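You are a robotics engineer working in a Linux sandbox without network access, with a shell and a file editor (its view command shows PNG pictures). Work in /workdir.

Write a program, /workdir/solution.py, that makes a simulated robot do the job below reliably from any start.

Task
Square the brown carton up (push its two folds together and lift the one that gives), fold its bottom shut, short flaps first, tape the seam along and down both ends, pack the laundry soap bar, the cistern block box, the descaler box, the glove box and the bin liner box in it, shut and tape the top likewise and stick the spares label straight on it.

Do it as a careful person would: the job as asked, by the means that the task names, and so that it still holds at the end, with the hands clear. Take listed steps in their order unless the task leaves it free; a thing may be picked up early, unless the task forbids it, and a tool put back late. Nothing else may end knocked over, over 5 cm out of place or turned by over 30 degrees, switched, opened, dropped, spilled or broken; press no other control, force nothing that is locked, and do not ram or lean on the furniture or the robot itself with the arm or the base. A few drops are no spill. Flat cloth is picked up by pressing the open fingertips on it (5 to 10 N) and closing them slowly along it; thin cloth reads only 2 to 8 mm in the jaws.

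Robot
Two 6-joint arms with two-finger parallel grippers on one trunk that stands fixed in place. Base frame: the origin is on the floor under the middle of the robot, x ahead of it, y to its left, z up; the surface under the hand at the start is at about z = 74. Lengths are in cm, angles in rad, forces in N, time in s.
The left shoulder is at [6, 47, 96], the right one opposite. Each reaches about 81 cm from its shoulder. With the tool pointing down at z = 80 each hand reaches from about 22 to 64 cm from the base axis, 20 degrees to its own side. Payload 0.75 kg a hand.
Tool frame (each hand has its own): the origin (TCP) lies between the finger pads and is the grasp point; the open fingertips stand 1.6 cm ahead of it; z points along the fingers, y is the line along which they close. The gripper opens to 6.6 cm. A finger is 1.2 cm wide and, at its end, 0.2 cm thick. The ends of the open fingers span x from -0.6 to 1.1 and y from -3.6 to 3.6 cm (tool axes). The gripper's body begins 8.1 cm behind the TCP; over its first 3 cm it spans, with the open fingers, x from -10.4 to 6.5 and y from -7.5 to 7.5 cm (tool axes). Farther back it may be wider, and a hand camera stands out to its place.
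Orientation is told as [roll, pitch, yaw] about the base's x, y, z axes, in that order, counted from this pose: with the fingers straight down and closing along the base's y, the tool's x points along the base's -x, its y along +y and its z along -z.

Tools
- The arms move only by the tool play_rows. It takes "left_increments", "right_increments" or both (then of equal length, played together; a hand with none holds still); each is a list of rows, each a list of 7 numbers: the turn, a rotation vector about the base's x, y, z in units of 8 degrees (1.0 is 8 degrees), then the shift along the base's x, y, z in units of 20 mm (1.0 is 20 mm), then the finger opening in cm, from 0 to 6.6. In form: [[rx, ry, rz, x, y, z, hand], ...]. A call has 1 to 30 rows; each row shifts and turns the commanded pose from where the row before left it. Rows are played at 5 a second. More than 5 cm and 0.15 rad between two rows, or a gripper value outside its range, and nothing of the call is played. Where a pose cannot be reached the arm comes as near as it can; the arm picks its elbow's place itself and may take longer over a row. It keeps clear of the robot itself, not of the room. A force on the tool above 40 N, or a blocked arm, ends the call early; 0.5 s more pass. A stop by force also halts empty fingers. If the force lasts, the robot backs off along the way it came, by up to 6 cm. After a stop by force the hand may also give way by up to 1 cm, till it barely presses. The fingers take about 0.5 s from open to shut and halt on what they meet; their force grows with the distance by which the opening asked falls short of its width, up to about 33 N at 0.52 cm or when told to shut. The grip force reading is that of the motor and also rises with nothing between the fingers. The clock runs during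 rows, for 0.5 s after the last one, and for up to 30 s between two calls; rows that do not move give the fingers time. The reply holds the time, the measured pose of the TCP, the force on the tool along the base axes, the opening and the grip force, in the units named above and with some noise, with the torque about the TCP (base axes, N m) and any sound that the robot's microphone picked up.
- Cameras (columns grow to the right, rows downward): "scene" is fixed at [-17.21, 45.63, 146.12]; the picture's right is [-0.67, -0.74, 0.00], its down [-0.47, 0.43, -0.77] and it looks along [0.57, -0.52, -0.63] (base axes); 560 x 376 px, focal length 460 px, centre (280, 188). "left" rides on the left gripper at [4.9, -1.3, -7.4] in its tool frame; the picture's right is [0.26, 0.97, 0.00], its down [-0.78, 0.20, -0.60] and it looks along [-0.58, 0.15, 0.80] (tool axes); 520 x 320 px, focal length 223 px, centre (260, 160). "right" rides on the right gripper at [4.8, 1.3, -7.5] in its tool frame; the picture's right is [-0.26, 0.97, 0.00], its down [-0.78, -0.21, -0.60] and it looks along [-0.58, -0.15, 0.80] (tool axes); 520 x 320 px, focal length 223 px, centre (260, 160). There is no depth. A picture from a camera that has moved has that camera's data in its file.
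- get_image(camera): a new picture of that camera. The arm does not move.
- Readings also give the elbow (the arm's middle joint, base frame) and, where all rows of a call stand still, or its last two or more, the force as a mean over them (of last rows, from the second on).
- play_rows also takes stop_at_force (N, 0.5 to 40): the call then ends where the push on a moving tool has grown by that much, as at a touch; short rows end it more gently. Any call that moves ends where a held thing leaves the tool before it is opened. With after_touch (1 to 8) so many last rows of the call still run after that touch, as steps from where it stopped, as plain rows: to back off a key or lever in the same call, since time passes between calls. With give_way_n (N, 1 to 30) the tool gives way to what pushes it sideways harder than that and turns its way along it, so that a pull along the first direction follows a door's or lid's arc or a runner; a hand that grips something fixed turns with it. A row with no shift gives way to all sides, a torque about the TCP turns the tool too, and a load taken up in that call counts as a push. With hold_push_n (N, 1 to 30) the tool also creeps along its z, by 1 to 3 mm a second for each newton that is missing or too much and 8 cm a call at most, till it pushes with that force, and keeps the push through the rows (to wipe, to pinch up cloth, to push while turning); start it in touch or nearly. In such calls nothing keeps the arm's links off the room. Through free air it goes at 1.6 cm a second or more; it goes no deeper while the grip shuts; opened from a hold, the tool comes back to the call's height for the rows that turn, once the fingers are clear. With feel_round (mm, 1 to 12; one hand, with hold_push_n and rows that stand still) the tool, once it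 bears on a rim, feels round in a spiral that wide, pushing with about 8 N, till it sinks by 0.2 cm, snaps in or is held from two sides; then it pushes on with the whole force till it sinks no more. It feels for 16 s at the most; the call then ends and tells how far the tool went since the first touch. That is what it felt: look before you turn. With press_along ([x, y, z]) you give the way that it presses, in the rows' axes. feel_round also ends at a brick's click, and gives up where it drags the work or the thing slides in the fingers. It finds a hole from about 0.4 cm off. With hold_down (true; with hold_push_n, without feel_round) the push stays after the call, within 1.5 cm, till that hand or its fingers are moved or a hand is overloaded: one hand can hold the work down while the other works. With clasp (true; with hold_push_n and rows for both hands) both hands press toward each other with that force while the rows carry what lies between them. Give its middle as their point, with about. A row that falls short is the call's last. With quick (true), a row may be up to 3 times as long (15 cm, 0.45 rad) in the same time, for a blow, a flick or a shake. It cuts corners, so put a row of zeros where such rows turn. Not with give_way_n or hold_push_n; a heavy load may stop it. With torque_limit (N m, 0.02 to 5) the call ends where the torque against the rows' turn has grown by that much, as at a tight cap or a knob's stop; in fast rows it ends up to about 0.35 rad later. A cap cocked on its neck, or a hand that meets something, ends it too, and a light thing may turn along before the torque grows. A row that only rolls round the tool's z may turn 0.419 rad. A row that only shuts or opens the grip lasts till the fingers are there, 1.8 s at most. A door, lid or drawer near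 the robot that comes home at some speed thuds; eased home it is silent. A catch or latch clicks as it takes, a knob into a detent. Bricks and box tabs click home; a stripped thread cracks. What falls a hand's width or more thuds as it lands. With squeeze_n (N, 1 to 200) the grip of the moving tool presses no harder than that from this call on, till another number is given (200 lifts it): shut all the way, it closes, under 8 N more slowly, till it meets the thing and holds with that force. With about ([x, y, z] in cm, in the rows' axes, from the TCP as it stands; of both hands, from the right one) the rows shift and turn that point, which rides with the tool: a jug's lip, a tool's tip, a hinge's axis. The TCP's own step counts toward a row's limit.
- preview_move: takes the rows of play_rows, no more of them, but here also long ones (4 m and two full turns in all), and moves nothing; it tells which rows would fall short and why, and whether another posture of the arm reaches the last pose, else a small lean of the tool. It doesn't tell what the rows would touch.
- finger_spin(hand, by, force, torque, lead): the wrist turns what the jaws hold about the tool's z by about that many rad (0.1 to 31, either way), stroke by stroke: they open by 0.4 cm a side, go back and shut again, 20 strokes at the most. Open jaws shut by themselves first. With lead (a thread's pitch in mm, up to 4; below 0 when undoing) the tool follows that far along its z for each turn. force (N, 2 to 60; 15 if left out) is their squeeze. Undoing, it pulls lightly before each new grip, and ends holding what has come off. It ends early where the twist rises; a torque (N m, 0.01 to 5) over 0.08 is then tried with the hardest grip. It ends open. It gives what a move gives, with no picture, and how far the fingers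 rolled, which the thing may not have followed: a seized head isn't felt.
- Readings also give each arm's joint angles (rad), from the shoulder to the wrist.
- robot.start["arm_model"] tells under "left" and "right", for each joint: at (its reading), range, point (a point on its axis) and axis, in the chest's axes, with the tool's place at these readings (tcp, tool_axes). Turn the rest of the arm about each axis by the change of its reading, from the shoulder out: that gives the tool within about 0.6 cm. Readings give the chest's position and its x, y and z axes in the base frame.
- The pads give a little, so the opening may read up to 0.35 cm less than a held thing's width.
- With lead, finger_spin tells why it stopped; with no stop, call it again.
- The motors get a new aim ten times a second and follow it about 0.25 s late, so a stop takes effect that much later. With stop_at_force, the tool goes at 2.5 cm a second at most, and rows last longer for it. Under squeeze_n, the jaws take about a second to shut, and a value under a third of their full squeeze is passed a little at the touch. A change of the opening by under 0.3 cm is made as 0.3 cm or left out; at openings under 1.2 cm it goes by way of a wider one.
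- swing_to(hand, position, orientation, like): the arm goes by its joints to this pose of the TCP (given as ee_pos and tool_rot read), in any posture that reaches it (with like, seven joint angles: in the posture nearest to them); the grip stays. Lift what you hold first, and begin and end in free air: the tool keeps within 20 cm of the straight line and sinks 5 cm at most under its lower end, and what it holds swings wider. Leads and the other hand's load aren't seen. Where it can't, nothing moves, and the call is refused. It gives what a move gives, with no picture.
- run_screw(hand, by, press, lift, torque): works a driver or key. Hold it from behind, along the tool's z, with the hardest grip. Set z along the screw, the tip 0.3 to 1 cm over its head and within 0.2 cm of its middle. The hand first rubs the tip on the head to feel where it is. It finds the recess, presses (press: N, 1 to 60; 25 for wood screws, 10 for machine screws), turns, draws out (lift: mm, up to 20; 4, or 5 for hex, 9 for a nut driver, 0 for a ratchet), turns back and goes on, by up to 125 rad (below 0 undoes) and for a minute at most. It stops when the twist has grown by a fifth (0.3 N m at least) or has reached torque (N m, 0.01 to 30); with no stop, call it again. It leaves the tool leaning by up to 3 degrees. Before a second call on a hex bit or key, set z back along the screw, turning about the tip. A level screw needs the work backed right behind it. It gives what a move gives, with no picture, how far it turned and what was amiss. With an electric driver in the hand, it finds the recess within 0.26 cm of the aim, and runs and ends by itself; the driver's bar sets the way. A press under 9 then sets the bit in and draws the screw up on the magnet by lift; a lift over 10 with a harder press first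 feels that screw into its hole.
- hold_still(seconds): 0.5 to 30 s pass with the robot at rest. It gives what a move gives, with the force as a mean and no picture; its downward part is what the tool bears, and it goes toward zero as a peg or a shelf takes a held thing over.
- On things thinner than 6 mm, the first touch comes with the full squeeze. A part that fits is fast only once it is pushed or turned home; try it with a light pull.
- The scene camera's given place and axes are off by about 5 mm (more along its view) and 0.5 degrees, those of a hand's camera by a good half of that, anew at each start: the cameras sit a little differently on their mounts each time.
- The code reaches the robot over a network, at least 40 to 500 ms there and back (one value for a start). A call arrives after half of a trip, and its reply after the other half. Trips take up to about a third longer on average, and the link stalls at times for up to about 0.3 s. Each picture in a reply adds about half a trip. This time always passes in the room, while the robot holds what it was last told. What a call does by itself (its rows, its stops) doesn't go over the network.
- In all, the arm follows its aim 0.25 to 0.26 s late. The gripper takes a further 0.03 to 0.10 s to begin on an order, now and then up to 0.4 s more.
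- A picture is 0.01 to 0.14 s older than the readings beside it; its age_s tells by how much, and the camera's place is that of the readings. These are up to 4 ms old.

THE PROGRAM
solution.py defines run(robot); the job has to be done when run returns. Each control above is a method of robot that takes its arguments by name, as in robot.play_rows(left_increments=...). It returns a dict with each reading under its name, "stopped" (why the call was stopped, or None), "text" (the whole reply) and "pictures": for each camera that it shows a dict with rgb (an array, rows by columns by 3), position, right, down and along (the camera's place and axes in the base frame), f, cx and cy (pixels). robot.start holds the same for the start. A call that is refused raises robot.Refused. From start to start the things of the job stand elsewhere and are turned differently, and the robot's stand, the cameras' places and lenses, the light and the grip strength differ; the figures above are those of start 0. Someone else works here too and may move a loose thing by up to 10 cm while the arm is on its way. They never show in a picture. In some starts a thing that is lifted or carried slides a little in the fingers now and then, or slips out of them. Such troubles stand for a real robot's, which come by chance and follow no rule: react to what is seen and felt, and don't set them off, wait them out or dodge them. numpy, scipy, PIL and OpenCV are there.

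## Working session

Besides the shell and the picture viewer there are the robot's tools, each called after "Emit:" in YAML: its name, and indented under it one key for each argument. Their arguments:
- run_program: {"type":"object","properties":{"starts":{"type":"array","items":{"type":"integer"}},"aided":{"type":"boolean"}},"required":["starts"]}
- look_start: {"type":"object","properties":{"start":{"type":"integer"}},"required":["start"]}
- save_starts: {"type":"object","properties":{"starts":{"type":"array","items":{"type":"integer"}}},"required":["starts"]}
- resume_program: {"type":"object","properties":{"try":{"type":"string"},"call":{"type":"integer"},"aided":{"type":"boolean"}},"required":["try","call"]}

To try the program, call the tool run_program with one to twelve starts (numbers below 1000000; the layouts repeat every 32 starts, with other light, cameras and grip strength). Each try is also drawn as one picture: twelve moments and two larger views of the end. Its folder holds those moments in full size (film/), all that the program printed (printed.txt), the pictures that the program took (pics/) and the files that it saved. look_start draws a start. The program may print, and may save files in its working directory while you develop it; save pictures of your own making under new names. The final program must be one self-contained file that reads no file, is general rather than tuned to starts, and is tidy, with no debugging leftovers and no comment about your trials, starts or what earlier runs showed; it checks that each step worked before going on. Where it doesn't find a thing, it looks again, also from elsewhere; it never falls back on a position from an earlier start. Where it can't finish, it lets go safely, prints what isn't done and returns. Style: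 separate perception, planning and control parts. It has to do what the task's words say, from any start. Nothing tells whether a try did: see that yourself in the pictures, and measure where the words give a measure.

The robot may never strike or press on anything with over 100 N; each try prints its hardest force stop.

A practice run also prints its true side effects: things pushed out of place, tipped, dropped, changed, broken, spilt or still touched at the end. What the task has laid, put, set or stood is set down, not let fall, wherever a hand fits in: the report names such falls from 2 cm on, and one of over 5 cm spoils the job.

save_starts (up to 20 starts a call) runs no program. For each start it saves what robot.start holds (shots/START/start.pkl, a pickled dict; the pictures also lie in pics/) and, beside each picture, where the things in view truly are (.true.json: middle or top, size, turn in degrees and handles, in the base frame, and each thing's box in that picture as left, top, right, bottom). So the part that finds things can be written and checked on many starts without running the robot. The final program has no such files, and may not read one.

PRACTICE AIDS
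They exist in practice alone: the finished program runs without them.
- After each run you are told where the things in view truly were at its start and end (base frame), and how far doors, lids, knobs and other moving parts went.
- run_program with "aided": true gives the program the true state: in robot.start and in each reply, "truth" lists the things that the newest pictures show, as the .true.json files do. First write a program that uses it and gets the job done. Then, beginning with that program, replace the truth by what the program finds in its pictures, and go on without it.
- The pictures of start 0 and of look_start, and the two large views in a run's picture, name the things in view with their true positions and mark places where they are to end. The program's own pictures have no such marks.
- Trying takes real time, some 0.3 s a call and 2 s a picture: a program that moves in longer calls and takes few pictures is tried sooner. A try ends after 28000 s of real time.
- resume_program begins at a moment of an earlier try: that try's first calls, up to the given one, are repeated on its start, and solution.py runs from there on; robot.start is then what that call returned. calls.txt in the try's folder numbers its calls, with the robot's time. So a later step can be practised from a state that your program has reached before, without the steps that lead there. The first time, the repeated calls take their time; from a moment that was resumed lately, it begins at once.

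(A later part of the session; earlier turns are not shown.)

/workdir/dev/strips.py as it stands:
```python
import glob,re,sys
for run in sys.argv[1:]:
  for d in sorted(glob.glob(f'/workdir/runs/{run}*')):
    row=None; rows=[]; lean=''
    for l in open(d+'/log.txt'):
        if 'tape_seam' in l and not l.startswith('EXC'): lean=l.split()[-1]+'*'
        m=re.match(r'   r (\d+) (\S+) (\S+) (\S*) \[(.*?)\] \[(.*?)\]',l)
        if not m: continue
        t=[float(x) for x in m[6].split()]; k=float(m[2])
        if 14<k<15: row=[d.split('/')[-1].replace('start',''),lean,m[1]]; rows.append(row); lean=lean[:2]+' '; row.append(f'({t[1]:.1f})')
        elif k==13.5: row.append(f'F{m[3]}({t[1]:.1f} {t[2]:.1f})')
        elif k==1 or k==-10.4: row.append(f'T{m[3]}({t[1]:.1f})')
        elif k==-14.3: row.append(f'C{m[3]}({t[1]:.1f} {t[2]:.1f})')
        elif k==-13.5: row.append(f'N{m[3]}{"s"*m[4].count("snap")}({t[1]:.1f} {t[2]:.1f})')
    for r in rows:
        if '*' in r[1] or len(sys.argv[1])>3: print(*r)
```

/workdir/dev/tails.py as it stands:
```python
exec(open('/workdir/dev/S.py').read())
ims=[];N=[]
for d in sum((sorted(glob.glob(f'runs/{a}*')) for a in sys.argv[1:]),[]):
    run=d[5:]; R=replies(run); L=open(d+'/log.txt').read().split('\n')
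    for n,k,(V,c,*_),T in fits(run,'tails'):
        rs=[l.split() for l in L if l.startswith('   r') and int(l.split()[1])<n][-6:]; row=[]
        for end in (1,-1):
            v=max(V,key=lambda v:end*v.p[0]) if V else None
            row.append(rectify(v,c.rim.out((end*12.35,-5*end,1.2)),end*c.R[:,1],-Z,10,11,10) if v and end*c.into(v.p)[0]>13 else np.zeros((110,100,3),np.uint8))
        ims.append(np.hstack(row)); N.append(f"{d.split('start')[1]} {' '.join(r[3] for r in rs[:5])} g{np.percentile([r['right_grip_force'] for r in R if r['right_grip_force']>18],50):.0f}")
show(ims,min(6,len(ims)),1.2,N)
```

Emit:
run_program:
  starts: [114,116,101,81,113,142,68,146,110,52]
  aided: true

```text
start 114: the program ran to its end; ended at 953 s after 344 calls; force stops 0; side effects: sp gun is still touched; picture: runs/171_start114/film.png
truly, at the start (base frame, cm): laundry soap bar middle [44.7, 21.2, 75.7], turned -174.0 degrees; brown carton inside top [41.3, 0.5, 82.8], turned -95.0 degrees; cistern block box middle [35.8, 31.3, 75.5], turned 108.0 degrees; descaler box middle [43.3, 43.6, 75.8], turned 97.0 degrees; glove box middle [35.7, -32.5, 75.9], turned -13.0 degrees; bin liner box middle [50.1, -35.0, 76.0], turned -4.0 degrees; spares label middle [58.8, 33.4, 81.5], turned -118.0 degrees; brown carton back bottom flap middle [34.8, -16.0, 75.2], turned to 0.0 degrees (shut 90.0, open 0.0); brown carton left bottom flap middle [37.1, 4.4, 74.9], turned to 0.0 degrees (shut 90.0, open 0.0); brown carton left wall middle [46.3, 3.5, 74.9], turned to 2.0 degrees (shut 90.0, open 0.0); brown carton front bottom flap middle [36.4, 0.9, 74.2], turned to 0.0 degrees (shut 90.0, open 0.0); brown carton back wall middle [44.4, -16.9, 75.2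], turned to 178.0 degrees (shut 90.0, open 0.0); brown carton right wall middle [44.1, -20.4, 74.5], turned to 2.0 degrees (shut 90.0, open 0.0); label feeder middle [61.1, 32.2, 77.7], turned -118.0 degrees; brown carton left top flap middle [55.5, 2.7, 74.9], turned to 0.0 degrees (shut 90.0, open 0.0); brown carton front top flap middle [55.6, -0.8, 74.2], turned to 0.0 degrees (shut 90.0, open 0.0)
truly, at the end (base frame, cm): brown carton middle [39.0, 1.0, 87.9], turned 175.0 degrees; laundry soap bar middle [55.6, 46.3, 75.7], turned 0.0 degrees; brown carton inside top [38.2, -7.6, 92.6], turned 175.0 degrees; cistern block box middle [35.8, 31.3, 75.5], turned 108.0 degrees; descaler box middle [43.3, 43.6, 75.8], turned 97.0 degrees; spares label middle [58.8, 33.4, 81.5], turned -118.0 degrees; red tape gun middle [7.3, -6.6, 109.9], turned -3.0 degrees; brown carton right wall middle [25.9, -6.6, 87.9], turned to 88.6 degrees (shut 90.0, open 0.0); brown carton right bottom flap middle [30.2, -7.0, 92.8], turned to 89.7 degrees (shut 90.0, open 0.0); brown carton right top flap middle [25.9, -6.5, 78.7], turned to 0.0 degrees (shut 90.0, open 0.0); brown carton back bottom flap middle [37.5, -11.9, 93.2], turned to 90.0 degrees (shut 90.0, open 0.0); brown carton front bottom flap middle [38.6, -3.3, 93.2], turned to 89.9 degrees (shut 90.0, open 0.0); brown carton back wall middle [37.1, -16.2, 87.9], turned to 91.4 degrees (shut 90.0, open 0.0); label feeder middle [61.1, 32.2, 77.7], turned -118.0 degrees
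truly, parts that move: brown carton back bottom flap turns from 90 (shut) to 0 (open) degrees: 0 at the start, -1.7 to 90.3 on the way, 90 at the end; brown carton left bottom flap turns from 90 (shut) to 0 (open) degrees: 0 at the start, 0 to 138.7 on the way, 89.7 at the end; brown carton left wall turns from 90 (shut) to 0 (open) degrees: 2 at the start, 2 to 135 on the way, 88.6 at the end; brown carton front bottom flap turns from 90 (shut) to 0 (open) degrees: 0 at the start, -1.5 to 90.3 on the way, 89.9 at the end; brown carton back wall turns from 90 (shut) to 0 (open) degrees: 178 at the start, 45 to 178 on the way, 91.4 at the end; brown carton right wall turns from 90 (shut) to 0 (open) degrees: 2 at the start, 2 to 135 on the way, 88.6 at the end; brown carton left top flap turns from 90 (shut) to 0 (open) degrees: 0 at the start, 0 to 0 on the way, -0 at the end; brown carton front top flap turns from 90 (shut) to 0 (open) degrees: 0 at the start, 0 to 3.7 on the way, 1.5 at the end

start 116: the program ran to its end; ended at 1421 s after 494 calls; force stops 0; side effects: sp carton front bottom is still touched; sp gun is still touched; picture: runs/171_start116/film.png
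truly, at the start (base frame, cm): brown carton middle [35.0, -0.4, 74.2], turned -101.0 degrees; laundry soap bar middle [31.8, 22.2, 75.7], turned -26.0 degrees; brown carton inside top [30.3, 0.5, 82.8], turned -101.0 degrees; cistern block box middle [27.4, 36.3, 75.5], turned 111.0 degrees; descaler box middle [38.1, 44.2, 75.8], turned -16.0 degrees; glove box middle [33.3, -33.5, 75.9], turned -20.0 degrees; bin liner box middle [61.3, -32.0, 76.0], turned 21.0 degrees; spares label middle [50.6, 23.2, 81.5], turned -58.0 degrees; label feeder middle [52.8, 24.6, 77.7], turned -58.0 degrees; brown carton back bottom flap middle [22.4, -15.3, 75.2], turned to 0.0 degrees (shut 90.0, open 0.0); brown carton left wall middle [35.6, 3.1, 74.9], turned to 2.0 degrees (shut 90.0, open 0.0); brown carton left bottom flap middle [26.5, 4.8, 74.9], turned to 0.0 degrees (shut 90.0, open 0.0); brown carton back wall middle [31.9, -17.1, 75.2], turned to 178.0 degrees (shut 90.0, open 0.0); brown carton front bottom flap middle [25.5, 1.4, 74.2], turned to 0.0 degrees (shut 90.0, open 0.0); brown carton left top flap middle [44.7, 1.4, 74.9], turned to 0.0 degrees (shut 90.0, open 0.0); brown carton back top flap middle [41.3, -18.9, 75.2], turned to 0.0 degrees (shut 90.0, open 0.0)
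truly, at the end (base frame, cm): brown carton middle [34.0, 2.7, 87.9], turned 180.0 degrees; laundry soap bar middle [31.8, 22.2, 75.7], turned -26.0 degrees; cistern block box middle [27.4, 36.3, 75.5], turned 111.0 degrees; descaler box middle [38.1, 44.2, 75.8], turned -16.0 degrees; glove box middle [43.7, -63.9, 75.9], turned 6.0 degrees; bin liner box middle [61.3, -32.0, 76.0], turned 21.0 degrees; spares label middle [50.6, 23.2, 81.5], turned -58.0 degrees; brown carton front bottom flap middle [34.0, -1.6, 93.2], turned to 90.3 degrees (shut 90.0, open 0.0); brown carton right bottom flap middle [25.8, -6.1, 92.8], turned to 90.0 degrees (shut 90.0, open 0.0); red tape gun middle [51.0, -7.4, 119.1], turned 46.0 degrees; brown carton right wall middle [21.5, -6.0, 87.9], turned to 87.7 degrees (shut 90.0, open 0.0); brown carton back bottom flap middle [33.3, -10.3, 93.3], turned to 89.2 degrees (shut 90.0, open 0.0); brown carton front top flap middle [34.0, 2.6, 78.3], turned to 2.1 degrees (shut 90.0, open 0.0); brown carton right top flap middle [21.5, -5.9, 78.7], turned to 0.0 degrees (shut 90.0, open 0.0); brown carton left top flap middle [45.8, -6.0, 78.7], turned to 0.0 degrees (shut 90.0, open 0.0); label feeder middle [52.8, 24.6, 77.7], turned -58.0 degrees
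truly, parts that move: brown carton back bottom flap turns from 90 (shut) to 0 (open) degrees: 0 at the start, -1.6 to 90.3 on the way, 89.2 at the end; brown carton left wall turns from 90 (shut) to 0 (open) degrees: 2 at the start, 2 to 135 on the way, 87.8 at the end; brown carton left bottom flap turns from 90 (shut) to 0 (open) degrees: 0 at the start, 0 to 136.3 on the way, 90 at the end; brown carton back wall turns from 90 (shut) to 0 (open) degrees: 178 at the start, 45 to 178 on the way, 92.3 at the end; brown carton front bottom flap turns from 90 (shut) to 0 (open) degrees: 0 at the start, -0.2 to 90.3 on the way, 90.3 at the end; brown carton left top flap turns from 90 (shut) to 0 (open) degrees: 0 at the start, 0 to 0 on the way, 0 at the end; brown carton back top flap turns from 90 (shut) to 0 (open) degrees: 0 at the start, -0.7 to 3.4 on the way, -0.5 at the end; brown carton front top flap turns from 90 (shut) to 0 (open) degrees: 0 at the start, 0 to 2.6 on the way, 2.1 at the end

start 101: the program ran to its end; ended at 716 s after 283 calls; force stops 0; side effects: sp carton back bottom is still touched; sp carton front bottom is still touched; picture: runs/171_start101/film.png
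truly, at the start (base frame, cm): brown carton middle [39.0, 8.6, 74.2], turned -94.0 degrees; laundry soap bar middle [37.9, 29.2, 75.7], turned -54.0 degrees; brown carton inside top [34.3, 8.9, 82.8], turned -94.0 degrees; cistern block box middle [34.4, 43.8, 75.5], turned 100.0 degrees; descaler box middle [51.8, 50.2, 75.8], turned -159.0 degrees; glove box middle [36.4, -30.1, 75.9], turned -22.0 degrees; bin liner box middle [50.3, -24.5, 76.0], turned 33.0 degrees; spares label middle [54.0, 34.2, 81.5], turned -86.0 degrees; label feeder middle [56.6, 34.4, 77.7], turned -86.0 degrees; brown carton back bottom flap middle [28.3, -7.7, 75.2], turned to 0.0 degrees (shut 90.0, open 0.0); brown carton back wall middle [37.9, -8.4, 75.2], turned to 178.0 degrees (shut 90.0, open 0.0); brown carton front bottom flap middle [29.4, 9.2, 74.2], turned to 0.0 degrees (shut 90.0, open 0.0); brown carton left bottom flap middle [30.0, 12.7, 74.9], turned to 0.0 degrees (shut 90.0, open 0.0); brown carton left wall middle [39.2, 12.1, 74.9], turned to 2.0 degrees (shut 90.0, open 0.0); brown carton back top flap middle [47.5, -9.0, 75.2], turned to 0.0 degrees (shut 90.0, open 0.0); brown carton left top flap middle [48.5, 11.5, 74.9], turned to 0.0 degrees (shut 90.0, open 0.0)
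truly, at the end (base frame, cm): brown carton middle [35.1, 2.2, 87.9], turned 176.0 degrees; laundry soap bar middle [30.4, 30.4, 75.7], turned 55.0 degrees; brown carton inside top [34.4, -6.5, 92.6], turned 176.0 degrees; cistern block box middle [34.4, 43.8, 75.5], turned 100.0 degrees; descaler box middle [51.8, 50.2, 75.8], turned -159.0 degrees; glove box middle [36.4, -30.1, 75.9], turned -22.0 degrees; bin liner box middle [52.8, -28.1, 76.0], turned 21.0 degrees; spares label middle [54.0, 34.2, 81.5], turned -86.0 degrees; brown carton right bottom flap middle [26.4, -6.0, 92.8], turned to 89.7 degrees (shut 90.0, open 0.0); brown carton back bottom flap middle [33.7, -10.8, 93.2], turned to 89.8 degrees (shut 90.0, open 0.0); brown carton front bottom flap middle [34.8, -2.1, 93.3], turned to 89.1 degrees (shut 90.0, open 0.0); brown carton right wall middle [22.1, -5.6, 87.9], turned to 88.6 degrees (shut 90.0, open 0.0); brown carton back wall middle [33.4, -15.1, 87.9], turned to 91.4 degrees (shut 90.0, open 0.0); brown carton right top flap middle [22.1, -5.6, 78.7], turned to 0.0 degrees (shut 90.0, open 0.0); brown carton back top flap middle [33.4, -15.1, 78.3], turned to 1.0 degrees (shut 90.0, open 0.0); brown carton front top flap middle [35.1, 2.1, 78.3], turned to 0.7 degrees (shut 90.0, open 0.0)
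truly, parts that move: brown carton back bottom flap turns from 90 (shut) to 0 (open) degrees: 0 at the start, -2.1 to 90.3 on the way, 89.8 at the end; brown carton back wall turns from 90 (shut) to 0 (open) degrees: 178 at the start, 45 to 178 on the way, 91.4 at the end; brown carton front bottom flap turns from 90 (shut) to 0 (open) degrees: 0 at the start, 0 to 90.3 on the way, 89.1 at the end; brown carton left bottom flap turns from 90 (shut) to 0 (open) degrees: 0 at the start, 0 to 139.1 on the way, 89.7 at the end; brown carton left wall turns from 90 (shut) to 0 (open) degrees: 2 at the start, 2 to 135 on the way, 88.6 at the end; brown carton back top flap turns from 90 (shut) to 0 (open) degrees: 0 at the start, -1 to 2.6 on the way, 1 at the end; brown carton left top flap turns from 90 (shut) to 0 (open) degrees: 0 at the start, -0.6 to 0 on the way, -0.6 at the end; brown carton front top flap turns from 90 (shut) to 0 (open) degrees: 0 at the start, 0 to 2.2 on the way, 0.7 at the end

start 81: the program ran to its end; ended at 2128 s after 848 calls; force stops 0; side effects: none; picture: runs/171_start81/film.png
truly, at the start (base frame, cm): brown carton middle [39.2, -3.4, 74.2], turned -92.0 degrees; laundry soap bar middle [28.7, 15.6, 75.7], turned 16.0 degrees; brown carton inside top [34.5, -3.3, 82.8], turned -92.0 degrees; cistern block box middle [29.6, 24.8, 75.5], turned -6.0 degrees; descaler box middle [28.2, 36.1, 75.8], turned 2.0 degrees; glove box middle [27.2, -36.6, 75.9], turned -17.0 degrees; bin liner box middle [43.1, -38.4, 76.0], turned -26.0 degrees; spares label middle [43.8, 22.4, 81.5], turned -111.0 degrees; label feeder middle [46.2, 21.5, 77.7], turned -111.0 degrees; brown carton back bottom flap middle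 [29.1, -20.2, 75.2], turned to 0.0 degrees (shut 90.0, open 0.0); brown carton back wall middle [38.7, -20.4, 75.2], turned to 178.0 degrees (shut 90.0, open 0.0); brown carton front bottom flap middle [29.6, -3.2, 74.2], turned to 0.0 degrees (shut 90.0, open 0.0); brown carton left bottom flap middle [30.1, 0.3, 74.9], turned to 0.0 degrees (shut 90.0, open 0.0); brown carton left wall middle [39.3, 0.1, 74.9], turned to 2.0 degrees (shut 90.0, open 0.0); brown carton back top flap middle [48.4, -20.7, 75.2], turned to 0.0 degrees (shut 90.0, open 0.0); brown carton left top flap middle [48.6, -0.2, 74.9], turned to 0.0 degrees (shut 90.0, open 0.0)
truly, at the end (base frame, cm): brown carton middle [39.9, 2.3, 79.5], turned -4.0 degrees; spares label middle [40.5, -3.5, 85.1], turned -91.0 degrees; red tape gun middle [42.5, -53.5, 76.9], turned -6.0 degrees; label feeder middle [46.2, 21.5, 77.7], turned -111.0 degrees; brown carton back wall middle [39.5, -15.0, 79.5], turned to 92.3 degrees (shut 90.0, open 0.0); brown carton back top flap middle [39.7, -10.7, 84.8], turned to 90.1 degrees (shut 90.0, open 0.0); brown carton left top flap middle [31.8, -5.7, 84.4], turned to 89.8 degrees (shut 90.0, open 0.0)
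truly, parts that move: brown carton back bottom flap turns from 90 (shut) to 0 (open) degrees: 0 at the start, -1.6 to 90.3 on the way, 90 at the end; brown carton back wall turns from 90 (shut) to 0 (open) degrees: 178 at the start, 45 to 178 on the way, 92.3 at the end; brown carton front bottom flap turns from 90 (shut) to 0 (open) degrees: 0 at the start, -0.1 to 90.3 on the way, 89.5 at the end; brown carton left bottom flap turns from 90 (shut) to 0 (open) degrees: 0 at the start, 0 to 136.9 on the way, 89.7 at the end; brown carton left wall turns from 90 (shut) to 0 (open) degrees: 2 at the start, 2 to 135 on the way, 87.7 at the end; brown carton back top flap turns from 90 (shut) to 0 (open) degrees: 0 at the start, -1.2 to 90.3 on the way, 90.1 at the end; brown carton left top flap turns from 90 (shut) to 0 (open) degrees: 0 at the start, 0 to 130.5 on the way, 89.8 at the end; brown carton front top flap turns from 90 (shut) to 0 (open) degrees: 0 at the start, -1.3 to 90.1 on the way, 89.4 at the end

start 113: the program ran to its end; ended at 2143 s after 782 calls; force stops 0; side effects: none; picture: runs/171_start113/film.png
truly, at the start (base frame, cm): brown carton middle [39.2, -3.4, 74.2], turned -92.0 degrees; laundry soap bar middle [28.7, 15.6, 75.7], turned 16.0 degrees; brown carton inside top [34.5, -3.3, 82.8], turned -92.0 degrees; cistern block box middle [29.6, 24.8, 75.5], turned -6.0 degrees; descaler box middle [28.2, 36.1, 75.8], turned 2.0 degrees; glove box middle [27.2, -36.6, 75.9], turned -17.0 degrees; bin liner box middle [43.1, -38.4, 76.0], turned -26.0 degrees; spares label middle [43.8, 22.4, 81.5], turned -111.0 degrees; brown carton back wall middle [38.7, -20.4, 75.2], turned to 178.0 degrees (shut 90.0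, open 0.0); brown carton back bottom flap middle [29.1, -20.2, 75.2], turned to 0.0 degrees (shut 90.0, open 0.0); brown carton back top flap middle [48.4, -20.7, 75.2], turned to 0.0 degrees (shut 90.0, open 0.0); brown carton left wall middle [39.3, 0.1, 74.9], turned to 2.0 degrees (shut 90.0, open 0.0); brown carton front bottom flap middle [29.6, -3.2, 74.2], turned to 0.0 degrees (shut 90.0, open 0.0); brown carton front top flap middle [48.9, -3.7, 74.2], turned to 0.0 degrees (shut 90.0, open 0.0); brown carton left bottom flap middle [30.1, 0.3, 74.9], turned to 0.0 degrees (shut 90.0, open 0.0); brown carton left top flap middle [48.6, -0.2, 74.9], turned to 0.0 degrees (shut 90.0, open 0.0)
truly, at the end (base frame, cm): brown carton middle [39.2, 2.0, 79.5], turned -3.0 degrees; spares label middle [39.3, -8.9, 85.1], turned -108.0 degrees; red tape gun middle [43.4, -52.7, 76.9], turned 14.0 degrees; label feeder middle [46.2, 21.5, 77.7], turned -111.0 degrees; brown carton back wall middle [39.0, -15.3, 79.5], turned to 92.3 degrees (shut 90.0, open 0.0); brown carton back top flap middle [39.2, -11.0, 84.8], turned to 90.0 degrees (shut 90.0, open 0.0); brown carton left top flap middle [31.3, -6.1, 84.4], turned to 89.8 degrees (shut 90.0, open 0.0)
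truly, parts that move: brown carton back wall turns from 90 (shut) to 0 (open) degrees: 178 at the start, 45 to 178 on the way, 92.3 at the end; brown carton back bottom flap turns from 90 (shut) to 0 (open) degrees: 0 at the start, -2.3 to 90.3 on the way, 90 at the end; brown carton back top flap turns from 90 (shut) to 0 (open) degrees: 0 at the start, -1.2 to 90.3 on the way, 90 at the end; brown carton left wall turns from 90 (shut) to 0 (open) degrees: 2 at the start, 2 to 135 on the way, 87.7 at the end; brown carton front bottom flap turns from 90 (shut) to 0 (open) degrees: 0 at the start, -0.6 to 90.3 on the way, 89.8 at the end; brown carton front top flap turns from 90 (shut) to 0 (open) degrees: 0 at the start, -1.4 to 90 on the way, 89.8 at the end; brown carton left bottom flap turns from 90 (shut) to 0 (open) degrees: 0 at the start, 0 to 136.8 on the way, 89.7 at the end; brown carton left top flap turns from 90 (shut) to 0 (open) degrees: 0 at the start, -0.7 to 128 on the way, 89.8 at the end

start 142: the program ran to its end; ended at 1947 s after 739 calls; force stops 0; side effects: none; picture: runs/171_start142/film.png
truly, at the start (base frame, cm): brown carton middle [45.1, -4.2, 74.2], turned -84.0 degrees; laundry soap bar middle [40.0, 16.4, 75.7], turned -21.0 degrees; brown carton inside top [40.4, -4.7, 82.8], turned -84.0 degrees; cistern block box middle [49.1, 40.6, 75.5], turned -62.0 degrees; descaler box middle [36.6, 42.1, 75.8], turned -1.0 degrees; glove box middle [41.3, -36.7, 75.9], turned 7.0 degrees; bin liner box middle [60.5, -37.4, 76.0], turned -8.0 degrees; spares label middle [51.8, 19.6, 81.5], turned -91.0 degrees; brown carton front bottom flap middle [35.5, -5.2, 74.2], turned to 0.0 degrees (shut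 90.0, open 0.0); brown carton back bottom flap middle [37.1, -22.1, 75.2], turned to 0.0 degrees (shut 90.0, open 0.0); brown carton left bottom flap middle [35.5, -1.6, 74.9], turned to 0.0 degrees (shut 90.0, open 0.0); brown carton back wall middle [46.7, -21.1, 75.2], turned to 178.0 degrees (shut 90.0, open 0.0); brown carton left wall middle [44.7, -0.7, 74.9], turned to 2.0 degrees (shut 90.0, open 0.0); brown carton front top flap middle [54.7, -3.3, 74.2], turned to 0.0 degrees (shut 90.0, open 0.0); brown carton back top flap middle [56.3, -20.2, 75.2], turned to 0.0 degrees (shut 90.0, open 0.0); brown carton left top flap middle [53.9, 0.2, 74.9], turned to 0.0 degrees (shut 90.0, open 0.0)
truly, at the end (base frame, cm): brown carton middle [39.9, 0.5, 79.5], turned 0.0 degrees; spares label middle [40.1, -5.2, 85.0], turned -90.0 degrees; red tape gun middle [49.9, -51.8, 76.9], turned -12.0 degrees; brown carton back wall middle [40.5, -16.9, 79.5], turned to 91.7 degrees (shut 90.0, open 0.0); brown carton back top flap middle [40.5, -12.6, 84.8], turned to 90.0 degrees (shut 90.0, open 0.0); brown carton left top flap middle [32.3, -8.2, 84.4], turned to 89.8 degrees (shut 90.0, open 0.0); label feeder middle [54.4, 19.5, 77.7], turned -91.0 degrees
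truly, parts that move: brown carton front bottom flap turns from 90 (shut) to 0 (open) degrees: 0 at the start, 0 to 90.3 on the way, 90 at the end; brown carton back bottom flap turns from 90 (shut) to 0 (open) degrees: 0 at the start, -1.6 to 90.3 on the way, 90 at the end; brown carton left bottom flap turns from 90 (shut) to 0 (open) degrees: 0 at the start, 0 to 133.4 on the way, 89.7 at the end; brown carton back wall turns from 90 (shut) to 0 (open) degrees: 178 at the start, 45 to 178 on the way, 91.7 at the end; brown carton left wall turns from 90 (shut) to 0 (open) degrees: 2 at the start, 2 to 135 on the way, 88.3 at the end; brown carton front top flap turns from 90 (shut) to 0 (open) degrees: 0 at the start, -1.4 to 90.3 on the way, 89.8 at the end; brown carton back top flap turns from 90 (shut) to 0 (open) degrees: 0 at the start, -1.6 to 90.3 on the way, 90 at the end; brown carton left top flap turns from 90 (shut) to 0 (open) degrees: 0 at the start, -0.7 to 126.6 on the way, 89.8 at the end

start 68: the program ran to its end; ended at 2164 s after 799 calls; force stops 0; side effects: none; picture: runs/171_start68/film.png
truly, at the start (base frame, cm): laundry soap bar middle [28.4, 20.2, 75.7], turned -20.0 degrees; brown carton inside top [37.7, -2.8, 82.8], turned -107.0 degrees; cistern block box middle [41.0, 40.5, 75.5], turned 108.0 degrees; descaler box middle [29.3, 35.8, 75.8], turned -134.0 degrees; glove box middle [29.7, -37.7, 75.9], turned -2.0 degrees; bin liner box middle [46.1, -38.2, 76.0], turned -12.0 degrees; spares label middle [43.8, 20.8, 81.5], turned -93.0 degrees; brown carton back bottom flap middle [27.9, -17.5, 75.2], turned to 0.0 degrees (shut 90.0, open 0.0); brown carton back wall middle [37.1, -20.4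, 75.2], turned to 178.0 degrees (shut 90.0, open 0.0); brown carton right bottom flap middle [27.2, -21.0, 74.5], turned to -0.0 degrees (shut 90.0, open 0.0); brown carton right wall middle [36.0, -23.8, 74.5], turned to 2.0 degrees (shut 90.0, open 0.0); brown carton front bottom flap middle [33.0, -1.3, 74.2], turned to 0.0 degrees (shut 90.0, open 0.0); brown carton left bottom flap middle [34.4, 1.9, 74.9], turned to 0.0 degrees (shut 90.0, open 0.0); brown carton left wall middle [43.2, -0.8, 74.9], turned to 2.0 degrees (shut 90.0, open 0.0); brown carton back top flap middle [46.3, -23.3, 75.2], turned to 0.0 degrees (shut 90.0, open 0.0); brown carton front top flap middle [51.4, -7.1, 74.2], turned to 0.0 degrees (shut 90.0, open 0.0)
truly, at the end (base frame, cm): brown carton middle [39.6, 2.0, 79.5], turned -2.0 degrees; spares label middle [40.2, -3.7, 85.0], turned -91.0 degrees; red tape gun middle [48.9, -52.9, 76.9], turned -10.0 degrees; label feeder middle [46.4, 20.6, 77.7], turned -93.0 degrees; brown carton back wall middle [39.6, -15.4, 79.5], turned to 92.2 degrees (shut 90.0, open 0.0); brown carton back top flap middle [39.7, -11.1, 84.8], turned to 90.1 degrees (shut 90.0, open 0.0); brown carton left top flap middle [31.7, -6.3, 84.4], turned to 89.8 degrees (shut 90.0, open 0.0)
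truly, parts that move: brown carton back bottom flap turns from 90 (shut) to 0 (open) degrees: 0 at the start, -1.8 to 90.3 on the way, 90.1 at the end; brown carton back wall turns from 90 (shut) to 0 (open) degrees: 178 at the start, 45 to 178 on the way, 92.2 at the end; brown carton right bottom flap turns from 90 (shut) to 0 (open) degrees: -0 at the start, -0 to 135.9 on the way, 89.8 at the end; brown carton right wall turns from 90 (shut) to 0 (open) degrees: 2 at the start, 2 to 135 on the way, 87.8 at the end; brown carton front bottom flap turns from 90 (shut) to 0 (open) degrees: 0 at the start, -0.1 to 90.3 on the way, 90.2 at the end; brown carton left bottom flap turns from 90 (shut) to 0 (open) degrees: 0 at the start, 0 to 139.2 on the way, 89.7 at the end; brown carton left wall turns from 90 (shut) to 0 (open) degrees: 2 at the start, 2 to 135 on the way, 87.8 at the end; brown carton back top flap turns from 90 (shut) to 0 (open) degrees: 0 at the start, -1.2 to 90.3 on the way, 90.1 at the end

start 146: the program ran to its end; ended at 1871 s after 725 calls; force stops 0; side effects: none; picture: runs/171_start146/film.png
truly, at the start (base frame, cm): laundry soap bar middle [44.7, 21.2, 75.7], turned -174.0 degrees; brown carton inside top [41.3, 0.5, 82.8], turned -95.0 degrees; cistern block box middle [35.8, 31.3, 75.5], turned 108.0 degrees; descaler box middle [43.3, 43.6, 75.8], turned 97.0 degrees; glove box middle [35.7, -32.5, 75.9], turned -13.0 degrees; bin liner box middle [50.1, -35.0, 76.0], turned -4.0 degrees; spares label middle [58.8, 33.4, 81.5], turned -118.0 degrees; brown carton back bottom flap middle [34.8, -16.0, 75.2], turned to 0.0 degrees (shut 90.0, open 0.0); brown carton back wall middle [44.4, -16.9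, 75.2], turned to 178.0 degrees (shut 90.0, open 0.0); brown carton front bottom flap middle [36.4, 0.9, 74.2], turned to 0.0 degrees (shut 90.0, open 0.0); brown carton left bottom flap middle [37.1, 4.4, 74.9], turned to 0.0 degrees (shut 90.0, open 0.0); brown carton left wall middle [46.3, 3.5, 74.9], turned to 2.0 degrees (shut 90.0, open 0.0); brown carton back top flap middle [54.0, -17.8, 75.2], turned to 0.0 degrees (shut 90.0, open 0.0); label feeder middle [61.1, 32.2, 77.7], turned -118.0 degrees; brown carton front top flap middle [55.6, -0.8, 74.2], turned to 0.0 degrees (shut 90.0, open 0.0); brown carton left top flap middle [55.5, 2.7, 74.9], turned to 0.0 degrees (shut 90.0, open 0.0)
truly, at the end (base frame, cm): brown carton middle [39.7, 0.9, 79.5], turned -3.0 degrees; spares label middle [40.2, -5.3, 85.0], turned -92.0 degrees; red tape gun middle [49.6, -48.7, 76.9], turned 20.0 degrees; brown carton back wall middle [39.4, -16.5, 79.5], turned to 91.8 degrees (shut 90.0, open 0.0); brown carton back top flap middle [39.6, -12.2, 84.8], turned to 90.0 degrees (shut 90.0, open 0.0); brown carton left top flap middle [31.7, -7.3, 84.4], turned to 89.9 degrees (shut 90.0, open 0.0); label feeder middle [61.1, 32.2, 77.7], turned -118.0 degrees
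truly, parts that move: brown carton back bottom flap turns from 90 (shut) to 0 (open) degrees: 0 at the start, -1.6 to 90.3 on the way, 90.1 at the end; brown carton back wall turns from 90 (shut) to 0 (open) degrees: 178 at the start, 45 to 178 on the way, 91.8 at the end; brown carton front bottom flap turns from 90 (shut) to 0 (open) degrees: 0 at the start, -0.2 to 90.3 on the way, 90 at the end; brown carton left bottom flap turns from 90 (shut) to 0 (open) degrees: 0 at the start, 0 to 136.5 on the way, 89.7 at the end; brown carton left wall turns from 90 (shut) to 0 (open) degrees: 2 at the start, 2 to 135 on the way, 88.2 at the end; brown carton back top flap turns from 90 (shut) to 0 (open) degrees: 0 at the start, -2.2 to 90.3 on the way, 90 at the end; brown carton front top flap turns from 90 (shut) to 0 (open) degrees: 0 at the start, -1.4 to 90.3 on the way, 90.2 at the end; brown carton left top flap turns from 90 (shut) to 0 (open) degrees: 0 at the start, -1.2 to 128.9 on the way, 89.9 at the end

start 110: the program ran to its end; ended at 2284 s after 779 calls; force stops 0; side effects: none; picture: runs/171_start110/film.png
truly, at the start (base frame, cm): brown carton middle [45.1, -4.2, 74.2], turned -84.0 degrees; laundry soap bar middle [40.0, 16.4, 75.7], turned -21.0 degrees; brown carton inside top [40.4, -4.7, 82.8], turned -84.0 degrees; cistern block box middle [49.1, 40.6, 75.5], turned -62.0 degrees; descaler box middle [36.6, 42.1, 75.8], turned -1.0 degrees; glove box middle [41.3, -36.7, 75.9], turned 7.0 degrees; bin liner box middle [60.5, -37.4, 76.0], turned -8.0 degrees; spares label middle [51.8, 19.6, 81.5], turned -91.0 degrees; brown carton back bottom flap middle [37.1, -22.1, 75.2], turned to 0.0 degrees (shut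 90.0, open 0.0); brown carton left bottom flap middle [35.5, -1.6, 74.9], turned to 0.0 degrees (shut 90.0, open 0.0); brown carton front bottom flap middle [35.5, -5.2, 74.2], turned to 0.0 degrees (shut 90.0, open 0.0); brown carton left wall middle [44.7, -0.7, 74.9], turned to 2.0 degrees (shut 90.0, open 0.0); brown carton back wall middle [46.7, -21.1, 75.2], turned to 178.0 degrees (shut 90.0, open 0.0); label feeder middle [54.4, 19.5, 77.7], turned -91.0 degrees; brown carton left top flap middle [53.9, 0.2, 74.9], turned to 0.0 degrees (shut 90.0, open 0.0); brown carton back top flap middle [56.3, -20.2, 75.2], turned to 0.0 degrees (shut 90.0, open 0.0)
truly, at the end (base frame, cm): brown carton middle [41.2, 0.3, 79.5], turned -3.0 degrees; spares label middle [40.6, -6.0, 85.0], turned -91.0 degrees; red tape gun middle [50.2, -52.2, 76.9], turned -12.0 degrees; brown carton back wall middle [40.7, -17.1, 79.5], turned to 91.6 degrees (shut 90.0, open 0.0); brown carton back top flap middle [41.0, -12.8, 84.8], turned to 90.1 degrees (shut 90.0, open 0.0); brown carton left top flap middle [33.1, -7.9, 84.4], turned to 89.9 degrees (shut 90.0, open 0.0)
truly, parts that move: brown carton back bottom flap turns from 90 (shut) to 0 (open) degrees: 0 at the start, -1.6 to 90.3 on the way, 90 at the end; brown carton left bottom flap turns from 90 (shut) to 0 (open) degrees: 0 at the start, 0 to 136.4 on the way, 89.7 at the end; brown carton front bottom flap turns from 90 (shut) to 0 (open) degrees: 0 at the start, 0 to 90.3 on the way, 90 at the end; brown carton left wall turns from 90 (shut) to 0 (open) degrees: 2 at the start, 2 to 135 on the way, 88.4 at the end; brown carton back wall turns from 90 (shut) to 0 (open) degrees: 178 at the start,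 45 to 178 on the way, 91.6 at the end; brown carton left top flap turns from 90 (shut) to 0 (open) degrees: 0 at the start, -1 to 128.4 on the way, 89.9 at the end; brown carton back top flap turns from 90 (shut) to 0 (open) degrees: 0 at the start, -1.4 to 90.3 on the way, 90.1 at the end; brown carton front top flap turns from 90 (shut) to 0 (open) degrees: 0 at the start, -1.4 to 90.2 on the way, 90.2 at the end

start 52: the program ran to its end; ended at 1963 s after 752 calls; force stops 0; side effects: none; picture: runs/171_start52/film.png
truly, at the start (base frame, cm): brown carton middle [35.0, -0.4, 74.2], turned -101.0 degrees; laundry soap bar middle [31.8, 22.2, 75.7], turned -26.0 degrees; brown carton inside top [30.3, 0.5, 82.8], turned -101.0 degrees; cistern block box middle [27.4, 36.3, 75.5], turned 111.0 degrees; descaler box middle [38.1, 44.2, 75.8], turned -16.0 degrees; glove box middle [33.3, -33.5, 75.9], turned -20.0 degrees; bin liner box middle [61.3, -32.0, 76.0], turned 21.0 degrees; spares label middle [50.6, 23.2, 81.5], turned -58.0 degrees; brown carton back wall middle [31.9, -17.1, 75.2], turned to 178.0 degrees (shut 90.0, open 0.0); brown carton left wall middle [35.6, 3.1, 74.9], turned to 2.0 degrees (shut 90.0, open 0.0); brown carton back top flap middle [41.3, -18.9, 75.2], turned to 0.0 degrees (shut 90.0, open 0.0); label feeder middle [52.8, 24.6, 77.7], turned -58.0 degrees; brown carton front top flap middle [44.4, -2.2, 74.2], turned to 0.0 degrees (shut 90.0, open 0.0); brown carton back bottom flap middle [22.4, -15.3, 75.2], turned to 0.0 degrees (shut 90.0, open 0.0); brown carton left top flap middle [44.7, 1.4, 74.9], turned to 0.0 degrees (shut 90.0, open 0.0); brown carton front bottom flap middle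 [25.5, 1.4, 74.2], turned to 0.0 degrees (shut 90.0, open 0.0)
truly, at the end (base frame, cm): brown carton middle [39.4, 2.4, 79.5], turned -3.0 degrees; spares label middle [39.7, -3.5, 85.0], turned -90.0 degrees; red tape gun middle [43.5, -49.3, 76.9], turned -8.0 degrees; brown carton back wall middle [39.2, -15.0, 79.5], turned to 92.3 degrees (shut 90.0, open 0.0); label feeder middle [52.8, 24.6, 77.7], turned -58.0 degrees; brown carton back top flap middle [39.5, -10.7, 84.8], turned to 90.1 degrees (shut 90.0, open 0.0); brown carton left top flap middle [31.5, -5.8, 84.4], turned to 89.8 degrees (shut 90.0, open 0.0)
truly, parts that move: brown carton back wall turns from 90 (shut) to 0 (open) degrees: 178 at the start, 45 to 178 on the way, 92.3 at the end; brown carton left wall turns from 90 (shut) to 0 (open) degrees: 2 at the start, 2 to 135 on the way, 87.7 at the end; brown carton back top flap turns from 90 (shut) to 0 (open) degrees: 0 at the start, -1.3 to 90.3 on the way, 90.1 at the end; brown carton front top flap turns from 90 (shut) to 0 (open) degrees: 0 at the start, -1.4 to 90.3 on the way, 89.9 at the end; brown carton back bottom flap turns from 90 (shut) to 0 (open) degrees: 0 at the start, -1.5 to 90.3 on the way, 90 at the end; brown carton left top flap turns from 90 (shut) to 0 (open) degrees: 0 at the start, 0 to 128.2 on the way, 89.8 at the end; brown carton front bottom flap turns from 90 (shut) to 0 (open) degrees: 0 at the start, 0 to 90.3 on the way, 89.9 at the end; brown carton left bottom flap turns from 90 (shut) to 0 (open) degrees: 0 at the start, 0 to 131.4 on the way, 89.7 at the end
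```

```bash
cd /workdir && export OMP_NUM_THREADS=1; dev/s 171 | grep -v "^ g .*-> e\|^ f \| h [0-9]" | cut -c1-200; python3 dev/strips.py 171_; grep "^   E" runs/171*/log.txt | cut -c15-150; python3 dev/tails.py 171
```

```text
== 171_start52 752 1963.2
737/S20 DONE
== 171_start68 795 2163.4
495/S12 none? area 528 13.25
780/S20 DONE
== 171_start81 844 2127.9
711/S17 ! 716 ['heard: thud', 'stopped in row 21 (right hand): the held thing left the tool']
 Trying again: the right arm is held up on its way.
805/S20 DONE
== 171_start101 283 715.5
172/S5 ! 239 ['heard: thud', 'stopped in row 18 (right hand): the held thing left the tool']
 Trying again: a move ended early (stopped in row 18 (right hand): the held thing left the tool).
 none 259 tape gun 1
 283 topple_gun
 EXC Failure('the right arm finds no way to where it has to go') [('shut_and_tape', 2242), ('tape_seam', 2395), ('take_gun', 2351), ('settle_gun', 2335), ('bring_gun_home', 2329), ('topple_gun', 2314)
== 171_start110 775 2283.6
52/S1 ! 66 ['stopped in row 5 (left hand): the held thing left the tool']
 Trying again: a move ended early (stopped in row 5 (left hand): the held thing left the tool).
 ! 134 ['heard: thud']
704/S18 ! 721 ["left hand out of reach, approached as far as the arm can: row 13 (row 13: the arm can't take that pose from this posture; short by 0.7 cm and 0.087 rad)"]
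760/S20 DONE
== 171_start113 778 2142.6
52/S1 g 64 glove b e(-0.7 7.3 -1) -> None
492/S12 none? area 524 12.0
759/S19 c 771 5 (39.1 -6.3 -3) sh3 [90 90 85 88] e[-0.   0.4 -0. ] y-3.0 B bt90 ft90 lt90 rt90 lw88
 L (39.4 -8.8 -18) e(0.1 0.1 -0)
 EXC Failure('the label does not lie straight on the carton') [('inspect', 2483)]
== 171_start114 344 953.3
52/S1 ! 67 ['stopped in row 5 (left hand): the held thing left the tool']
 Trying again: a move ended early (stopped in row 5 (left hand): the held thing left the tool).
343/S6 343 STEP 6
 343 lay_gun
 EXC Failure('the right arm finds no way to where it has to go') [('return_gun', 2371), ('lay_gun', 2377), ('travel', 1873)]
== 171_start116 494 1420.8
 Trying again: the tape gun has slid in the fingers.
 Trying again: the tape gun has slid in the fingers.
 Trying again: the tape gun has slid in the fingers.
 493 lay_gun
 EXC Failure('the right arm finds no way to where it has to go') [('shut_and_tape', 2242), ('let_go', 2503), ('lay_gun', 2377), ('travel', 1873)]
== 171_start142 735 1946.8
664/S18 ! 681 ['left hand out of reach, approached as far as the arm can: row 14 (row 14: joint 6 at its end (1 is at the shoulder); short by 0.7 cm and 0.105 rad)']
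720/S20 DONE
== 171_start146 725 1870.7
719/S20 DONE
171_110 tape_seam* 261 (0.6) F3(-0.7 0.1) T4(0.1) T6(0.4) C0(-0.4 -0.6) N3(0.2 -5.0)
171_110 tape_seam* 646 (0.4) F3(0.4 -0.7) T4(-0.2) T6(0.1) C0(-0.2 -0.4) N3(1.0 -3.6)
171_113 tape_seam* 280 (-0.2) F3(-0.2 -0.4) T6(-0.6) T5(-0.3) C0(-0.8 -0.5) N3(-0.5 -4.7)
171_113 tape_seam* 664 (-0.1) F3(0.2 -0.5) T4(0.3) T6(-0.2) C0(-0.4 -0.4) N2(0.1 -3.6)
171_114 tape_seam* 277 (0.3) F2(-0.6 -0.3) T5(-0.9) T1(-1.4)
171_114 ta  293 (-0.3) F2(-0.8 -0.6) T5(-0.3) T1(-1.7)
171_114 ta  308 (-0.6) F0(-0.9 -0.4)
171_114 ta  315 (1.1) F2(-0.2 -0.6) T4(-0.5) T5(0.5) C0(-1.2 -0.9) N2(-0.6 -5.8)
171_116 tape_seam* 240 (-0.2) F2(-0.1 -0.7) T4(-0.9) T2(-1.6)
171_116 ta  256 (-0.6) F1(-0.2 -1.1)
171_116 ta  263 (0.1) F0(-0.8 -0.6)
171_116 ta  270 (0.5) F2(0.8 -0.6) T4(-1.2) T-1(-0.5)
171_116 tape_seam* 331 (-0.1) F1(0.2 -0.3)
171_116 ta  338 (-0.4) F2(-1.3 -0.6) T2(-2.9)
171_116 ta  349 (0.1) F1(-0.9 -0.7)
171_116 ta  356 (-0.1) F1(-0.0 -0.6)
171_116 ta  363 (-0.4) F3(-0.3 -0.6) T4(1.2) T-1(5.1)
171_116 tape_seam* 424 (-0.6) F2(-0.1 -0.2) T4(-1.4) T2(-1.0)
171_116 ta  439 (-1.0) F2(-0.6 -1.0) T4(-1.5) T0(-2.1)
171_116 ta  454 (-1.0) F1(-0.6 -1.0)
171_116 ta  461 (0.1) F2(-0.9 -0.7) T-1(-4.3)
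171_116 ta  472 (-1.4) F0(-2.2 -1.2)
171_116 ta  479 (-0.0) F2(0.3 -0.6) T4(0.6) T2(3.0)
171_142 tape_seam* 237 (0.8) F3(0.7 0.0) T4(-0.2) T6(-0.0) C0(-0.9 -0.3) N3(0.4 -5.0)
171_142 tape_seam* 608 (-0.4) F3(0.2 0.2) T4(-0.1) T6(0.3) C0(0.2 -0.3) N3(1.1 -3.5)
171_146 tape_seam* 239 (0.8) F3(0.3 -0.7) T4(-0.2) T5(-0.2) C0(-0.9 -0.8) N3(0.3 -4.9)
171_146 tape_seam* 610 (0.1) F3(0.3 -1.0) T5(0.2) T6(0.5) C0(0.1 -0.9) N3(1.1 -3.9)
171_52 tape_seam* 242 (-0.0) F3(0.2 -0.9) T5(0.5) T5(0.1) C0(-0.8 -0.5) N3(-1.1 -4.8)
171_52 tape_seam* 627 (0.4) F3(0.9 -0.4) T4(0.2) T6(0.4) C0(-0.1 -0.3) N3(-1.2 -3.6)
171_68 tape_seam* 279 (0.0) F3(0.0 0.1) T4(-0.5) T6(-0.1) C0(-0.6 -0.5) N3(0.6 -5.1)
171_68 tape_seam* 669 (0.9) F3(1.8 -0.2) T4(0.2) T6(0.2) C0(-0.2 -0.4) N3(1.1 -3.8)
171_81 tape_seam* 286 (-0.2) F2(-0.6 -0.8) T4(-0.7) T5(-0.3) C0(-1.1 -0.8) N3(0.4 -5.0)
171_81 tape_seam* 683 (-0.3) F2(-0.4 -0.3) T4(0.2) T5(0.9) C1(0.4 -0.1) N2(-0.4 -3.6)
110/log.txt:   E 281 [-13.7   0.5  -5.3] L75 cant0 h[-4.8 -0.3 -2. ] sw-0 pry1.5 o2.18 F[-8.  1.  2.] 32.7
110/log.txt:   E 666 [-13.8   1.1  -4. ] L65 cant0 h[-5.1 -0.3 -2. ] sw0 pry1.1 o2.18 F[-6. -4.  3.] 32.8
113/log.txt:   E 300 [-13.8  -0.2  -5.6] L76 cant12 h[-5.1 -1.  -1.4] sw4 pry11.9 o2.48 F[-6.  1.  1.] 21.8
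113/log.txt:   E 684 [-13.6   0.3  -4.6] L64 cant9 h[-5.  -0.9 -1.6] sw2 pry10.7 o2.45 F[-4. -3. -1.] 21.7
114/log.txt:   E 334 [-13.8  -0.5  -6.5] L72 cant16 h[-3.4 -1.4 -1.2] sw2 pry19.2 o2.68 F[-6.  2.  2.] 19.5
142/log.txt:   E 257 [-14.    0.8  -5.4] L74 cant0 h[-4.9 -0.3 -2.4] sw-1 pry1.1 o2.18 F[-8.  2.  3.] 33.7
142/log.txt:   E 628 [-13.9   1.3  -4. ] L65 cant0 h[-5.1 -0.2 -2.2] sw-2 pry1.0 o2.18 F[-6. -6.  0.] 33.1
146/log.txt:   E 259 [-13.9   0.7  -5.2] L76 cant1 h[-5.6 -0.3 -1.5] sw2 pry1.9 o2.2 F[-7.  3.  0.] 33.0
146/log.txt:   E 630 [-13.8   1.3  -4.1] L65 cant1 h[-5.5 -0.1 -1.5] sw1 pry1.9 o2.2 F[-7. -4.  1.] 32.7
52/log.txt:   E 262 [-14.   -1.   -6.2] L71 cant12 h[-5.  -1.5 -1.8] sw-0 pry13.0 o2.48 F[-7.  2.  2.] 26.1
52/log.txt:   E 647 [-13.7  -1.3  -4.7] L63 cant8 h[-5.2 -1.1 -1.6] sw2 pry10.0 o2.4 F[-6. -6.  1.] 26.2
68/log.txt:   E 299 [-13.8   0.8  -5.3] L75 cant1 h[-5.1 -0.5 -1.6] sw2 pry2.5 o2.21 F[-8. -0.  3.] 33.2
68/log.txt:   E 689 [-13.9   1.4  -4.3] L63 cant0 h[-5.  -0.4 -1.9] sw-2 pry1.3 o2.18 F[-9. -4.  2.] 33.0
81/log.txt:   E 306 [-13.9   0.9  -5.7] L74 cant16 h[-4.6 -1.3 -1.6] sw-1 pry15.0 o2.56 F[-8. -0.  2.] 21.2
81/log.txt:   E 703 [-13.8  -0.2  -4.6] L64 cant16 h[-4.5 -1.3 -2. ] sw-2 pry14.5 o2.56 F[-7. -2.  2.] 21.1
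```

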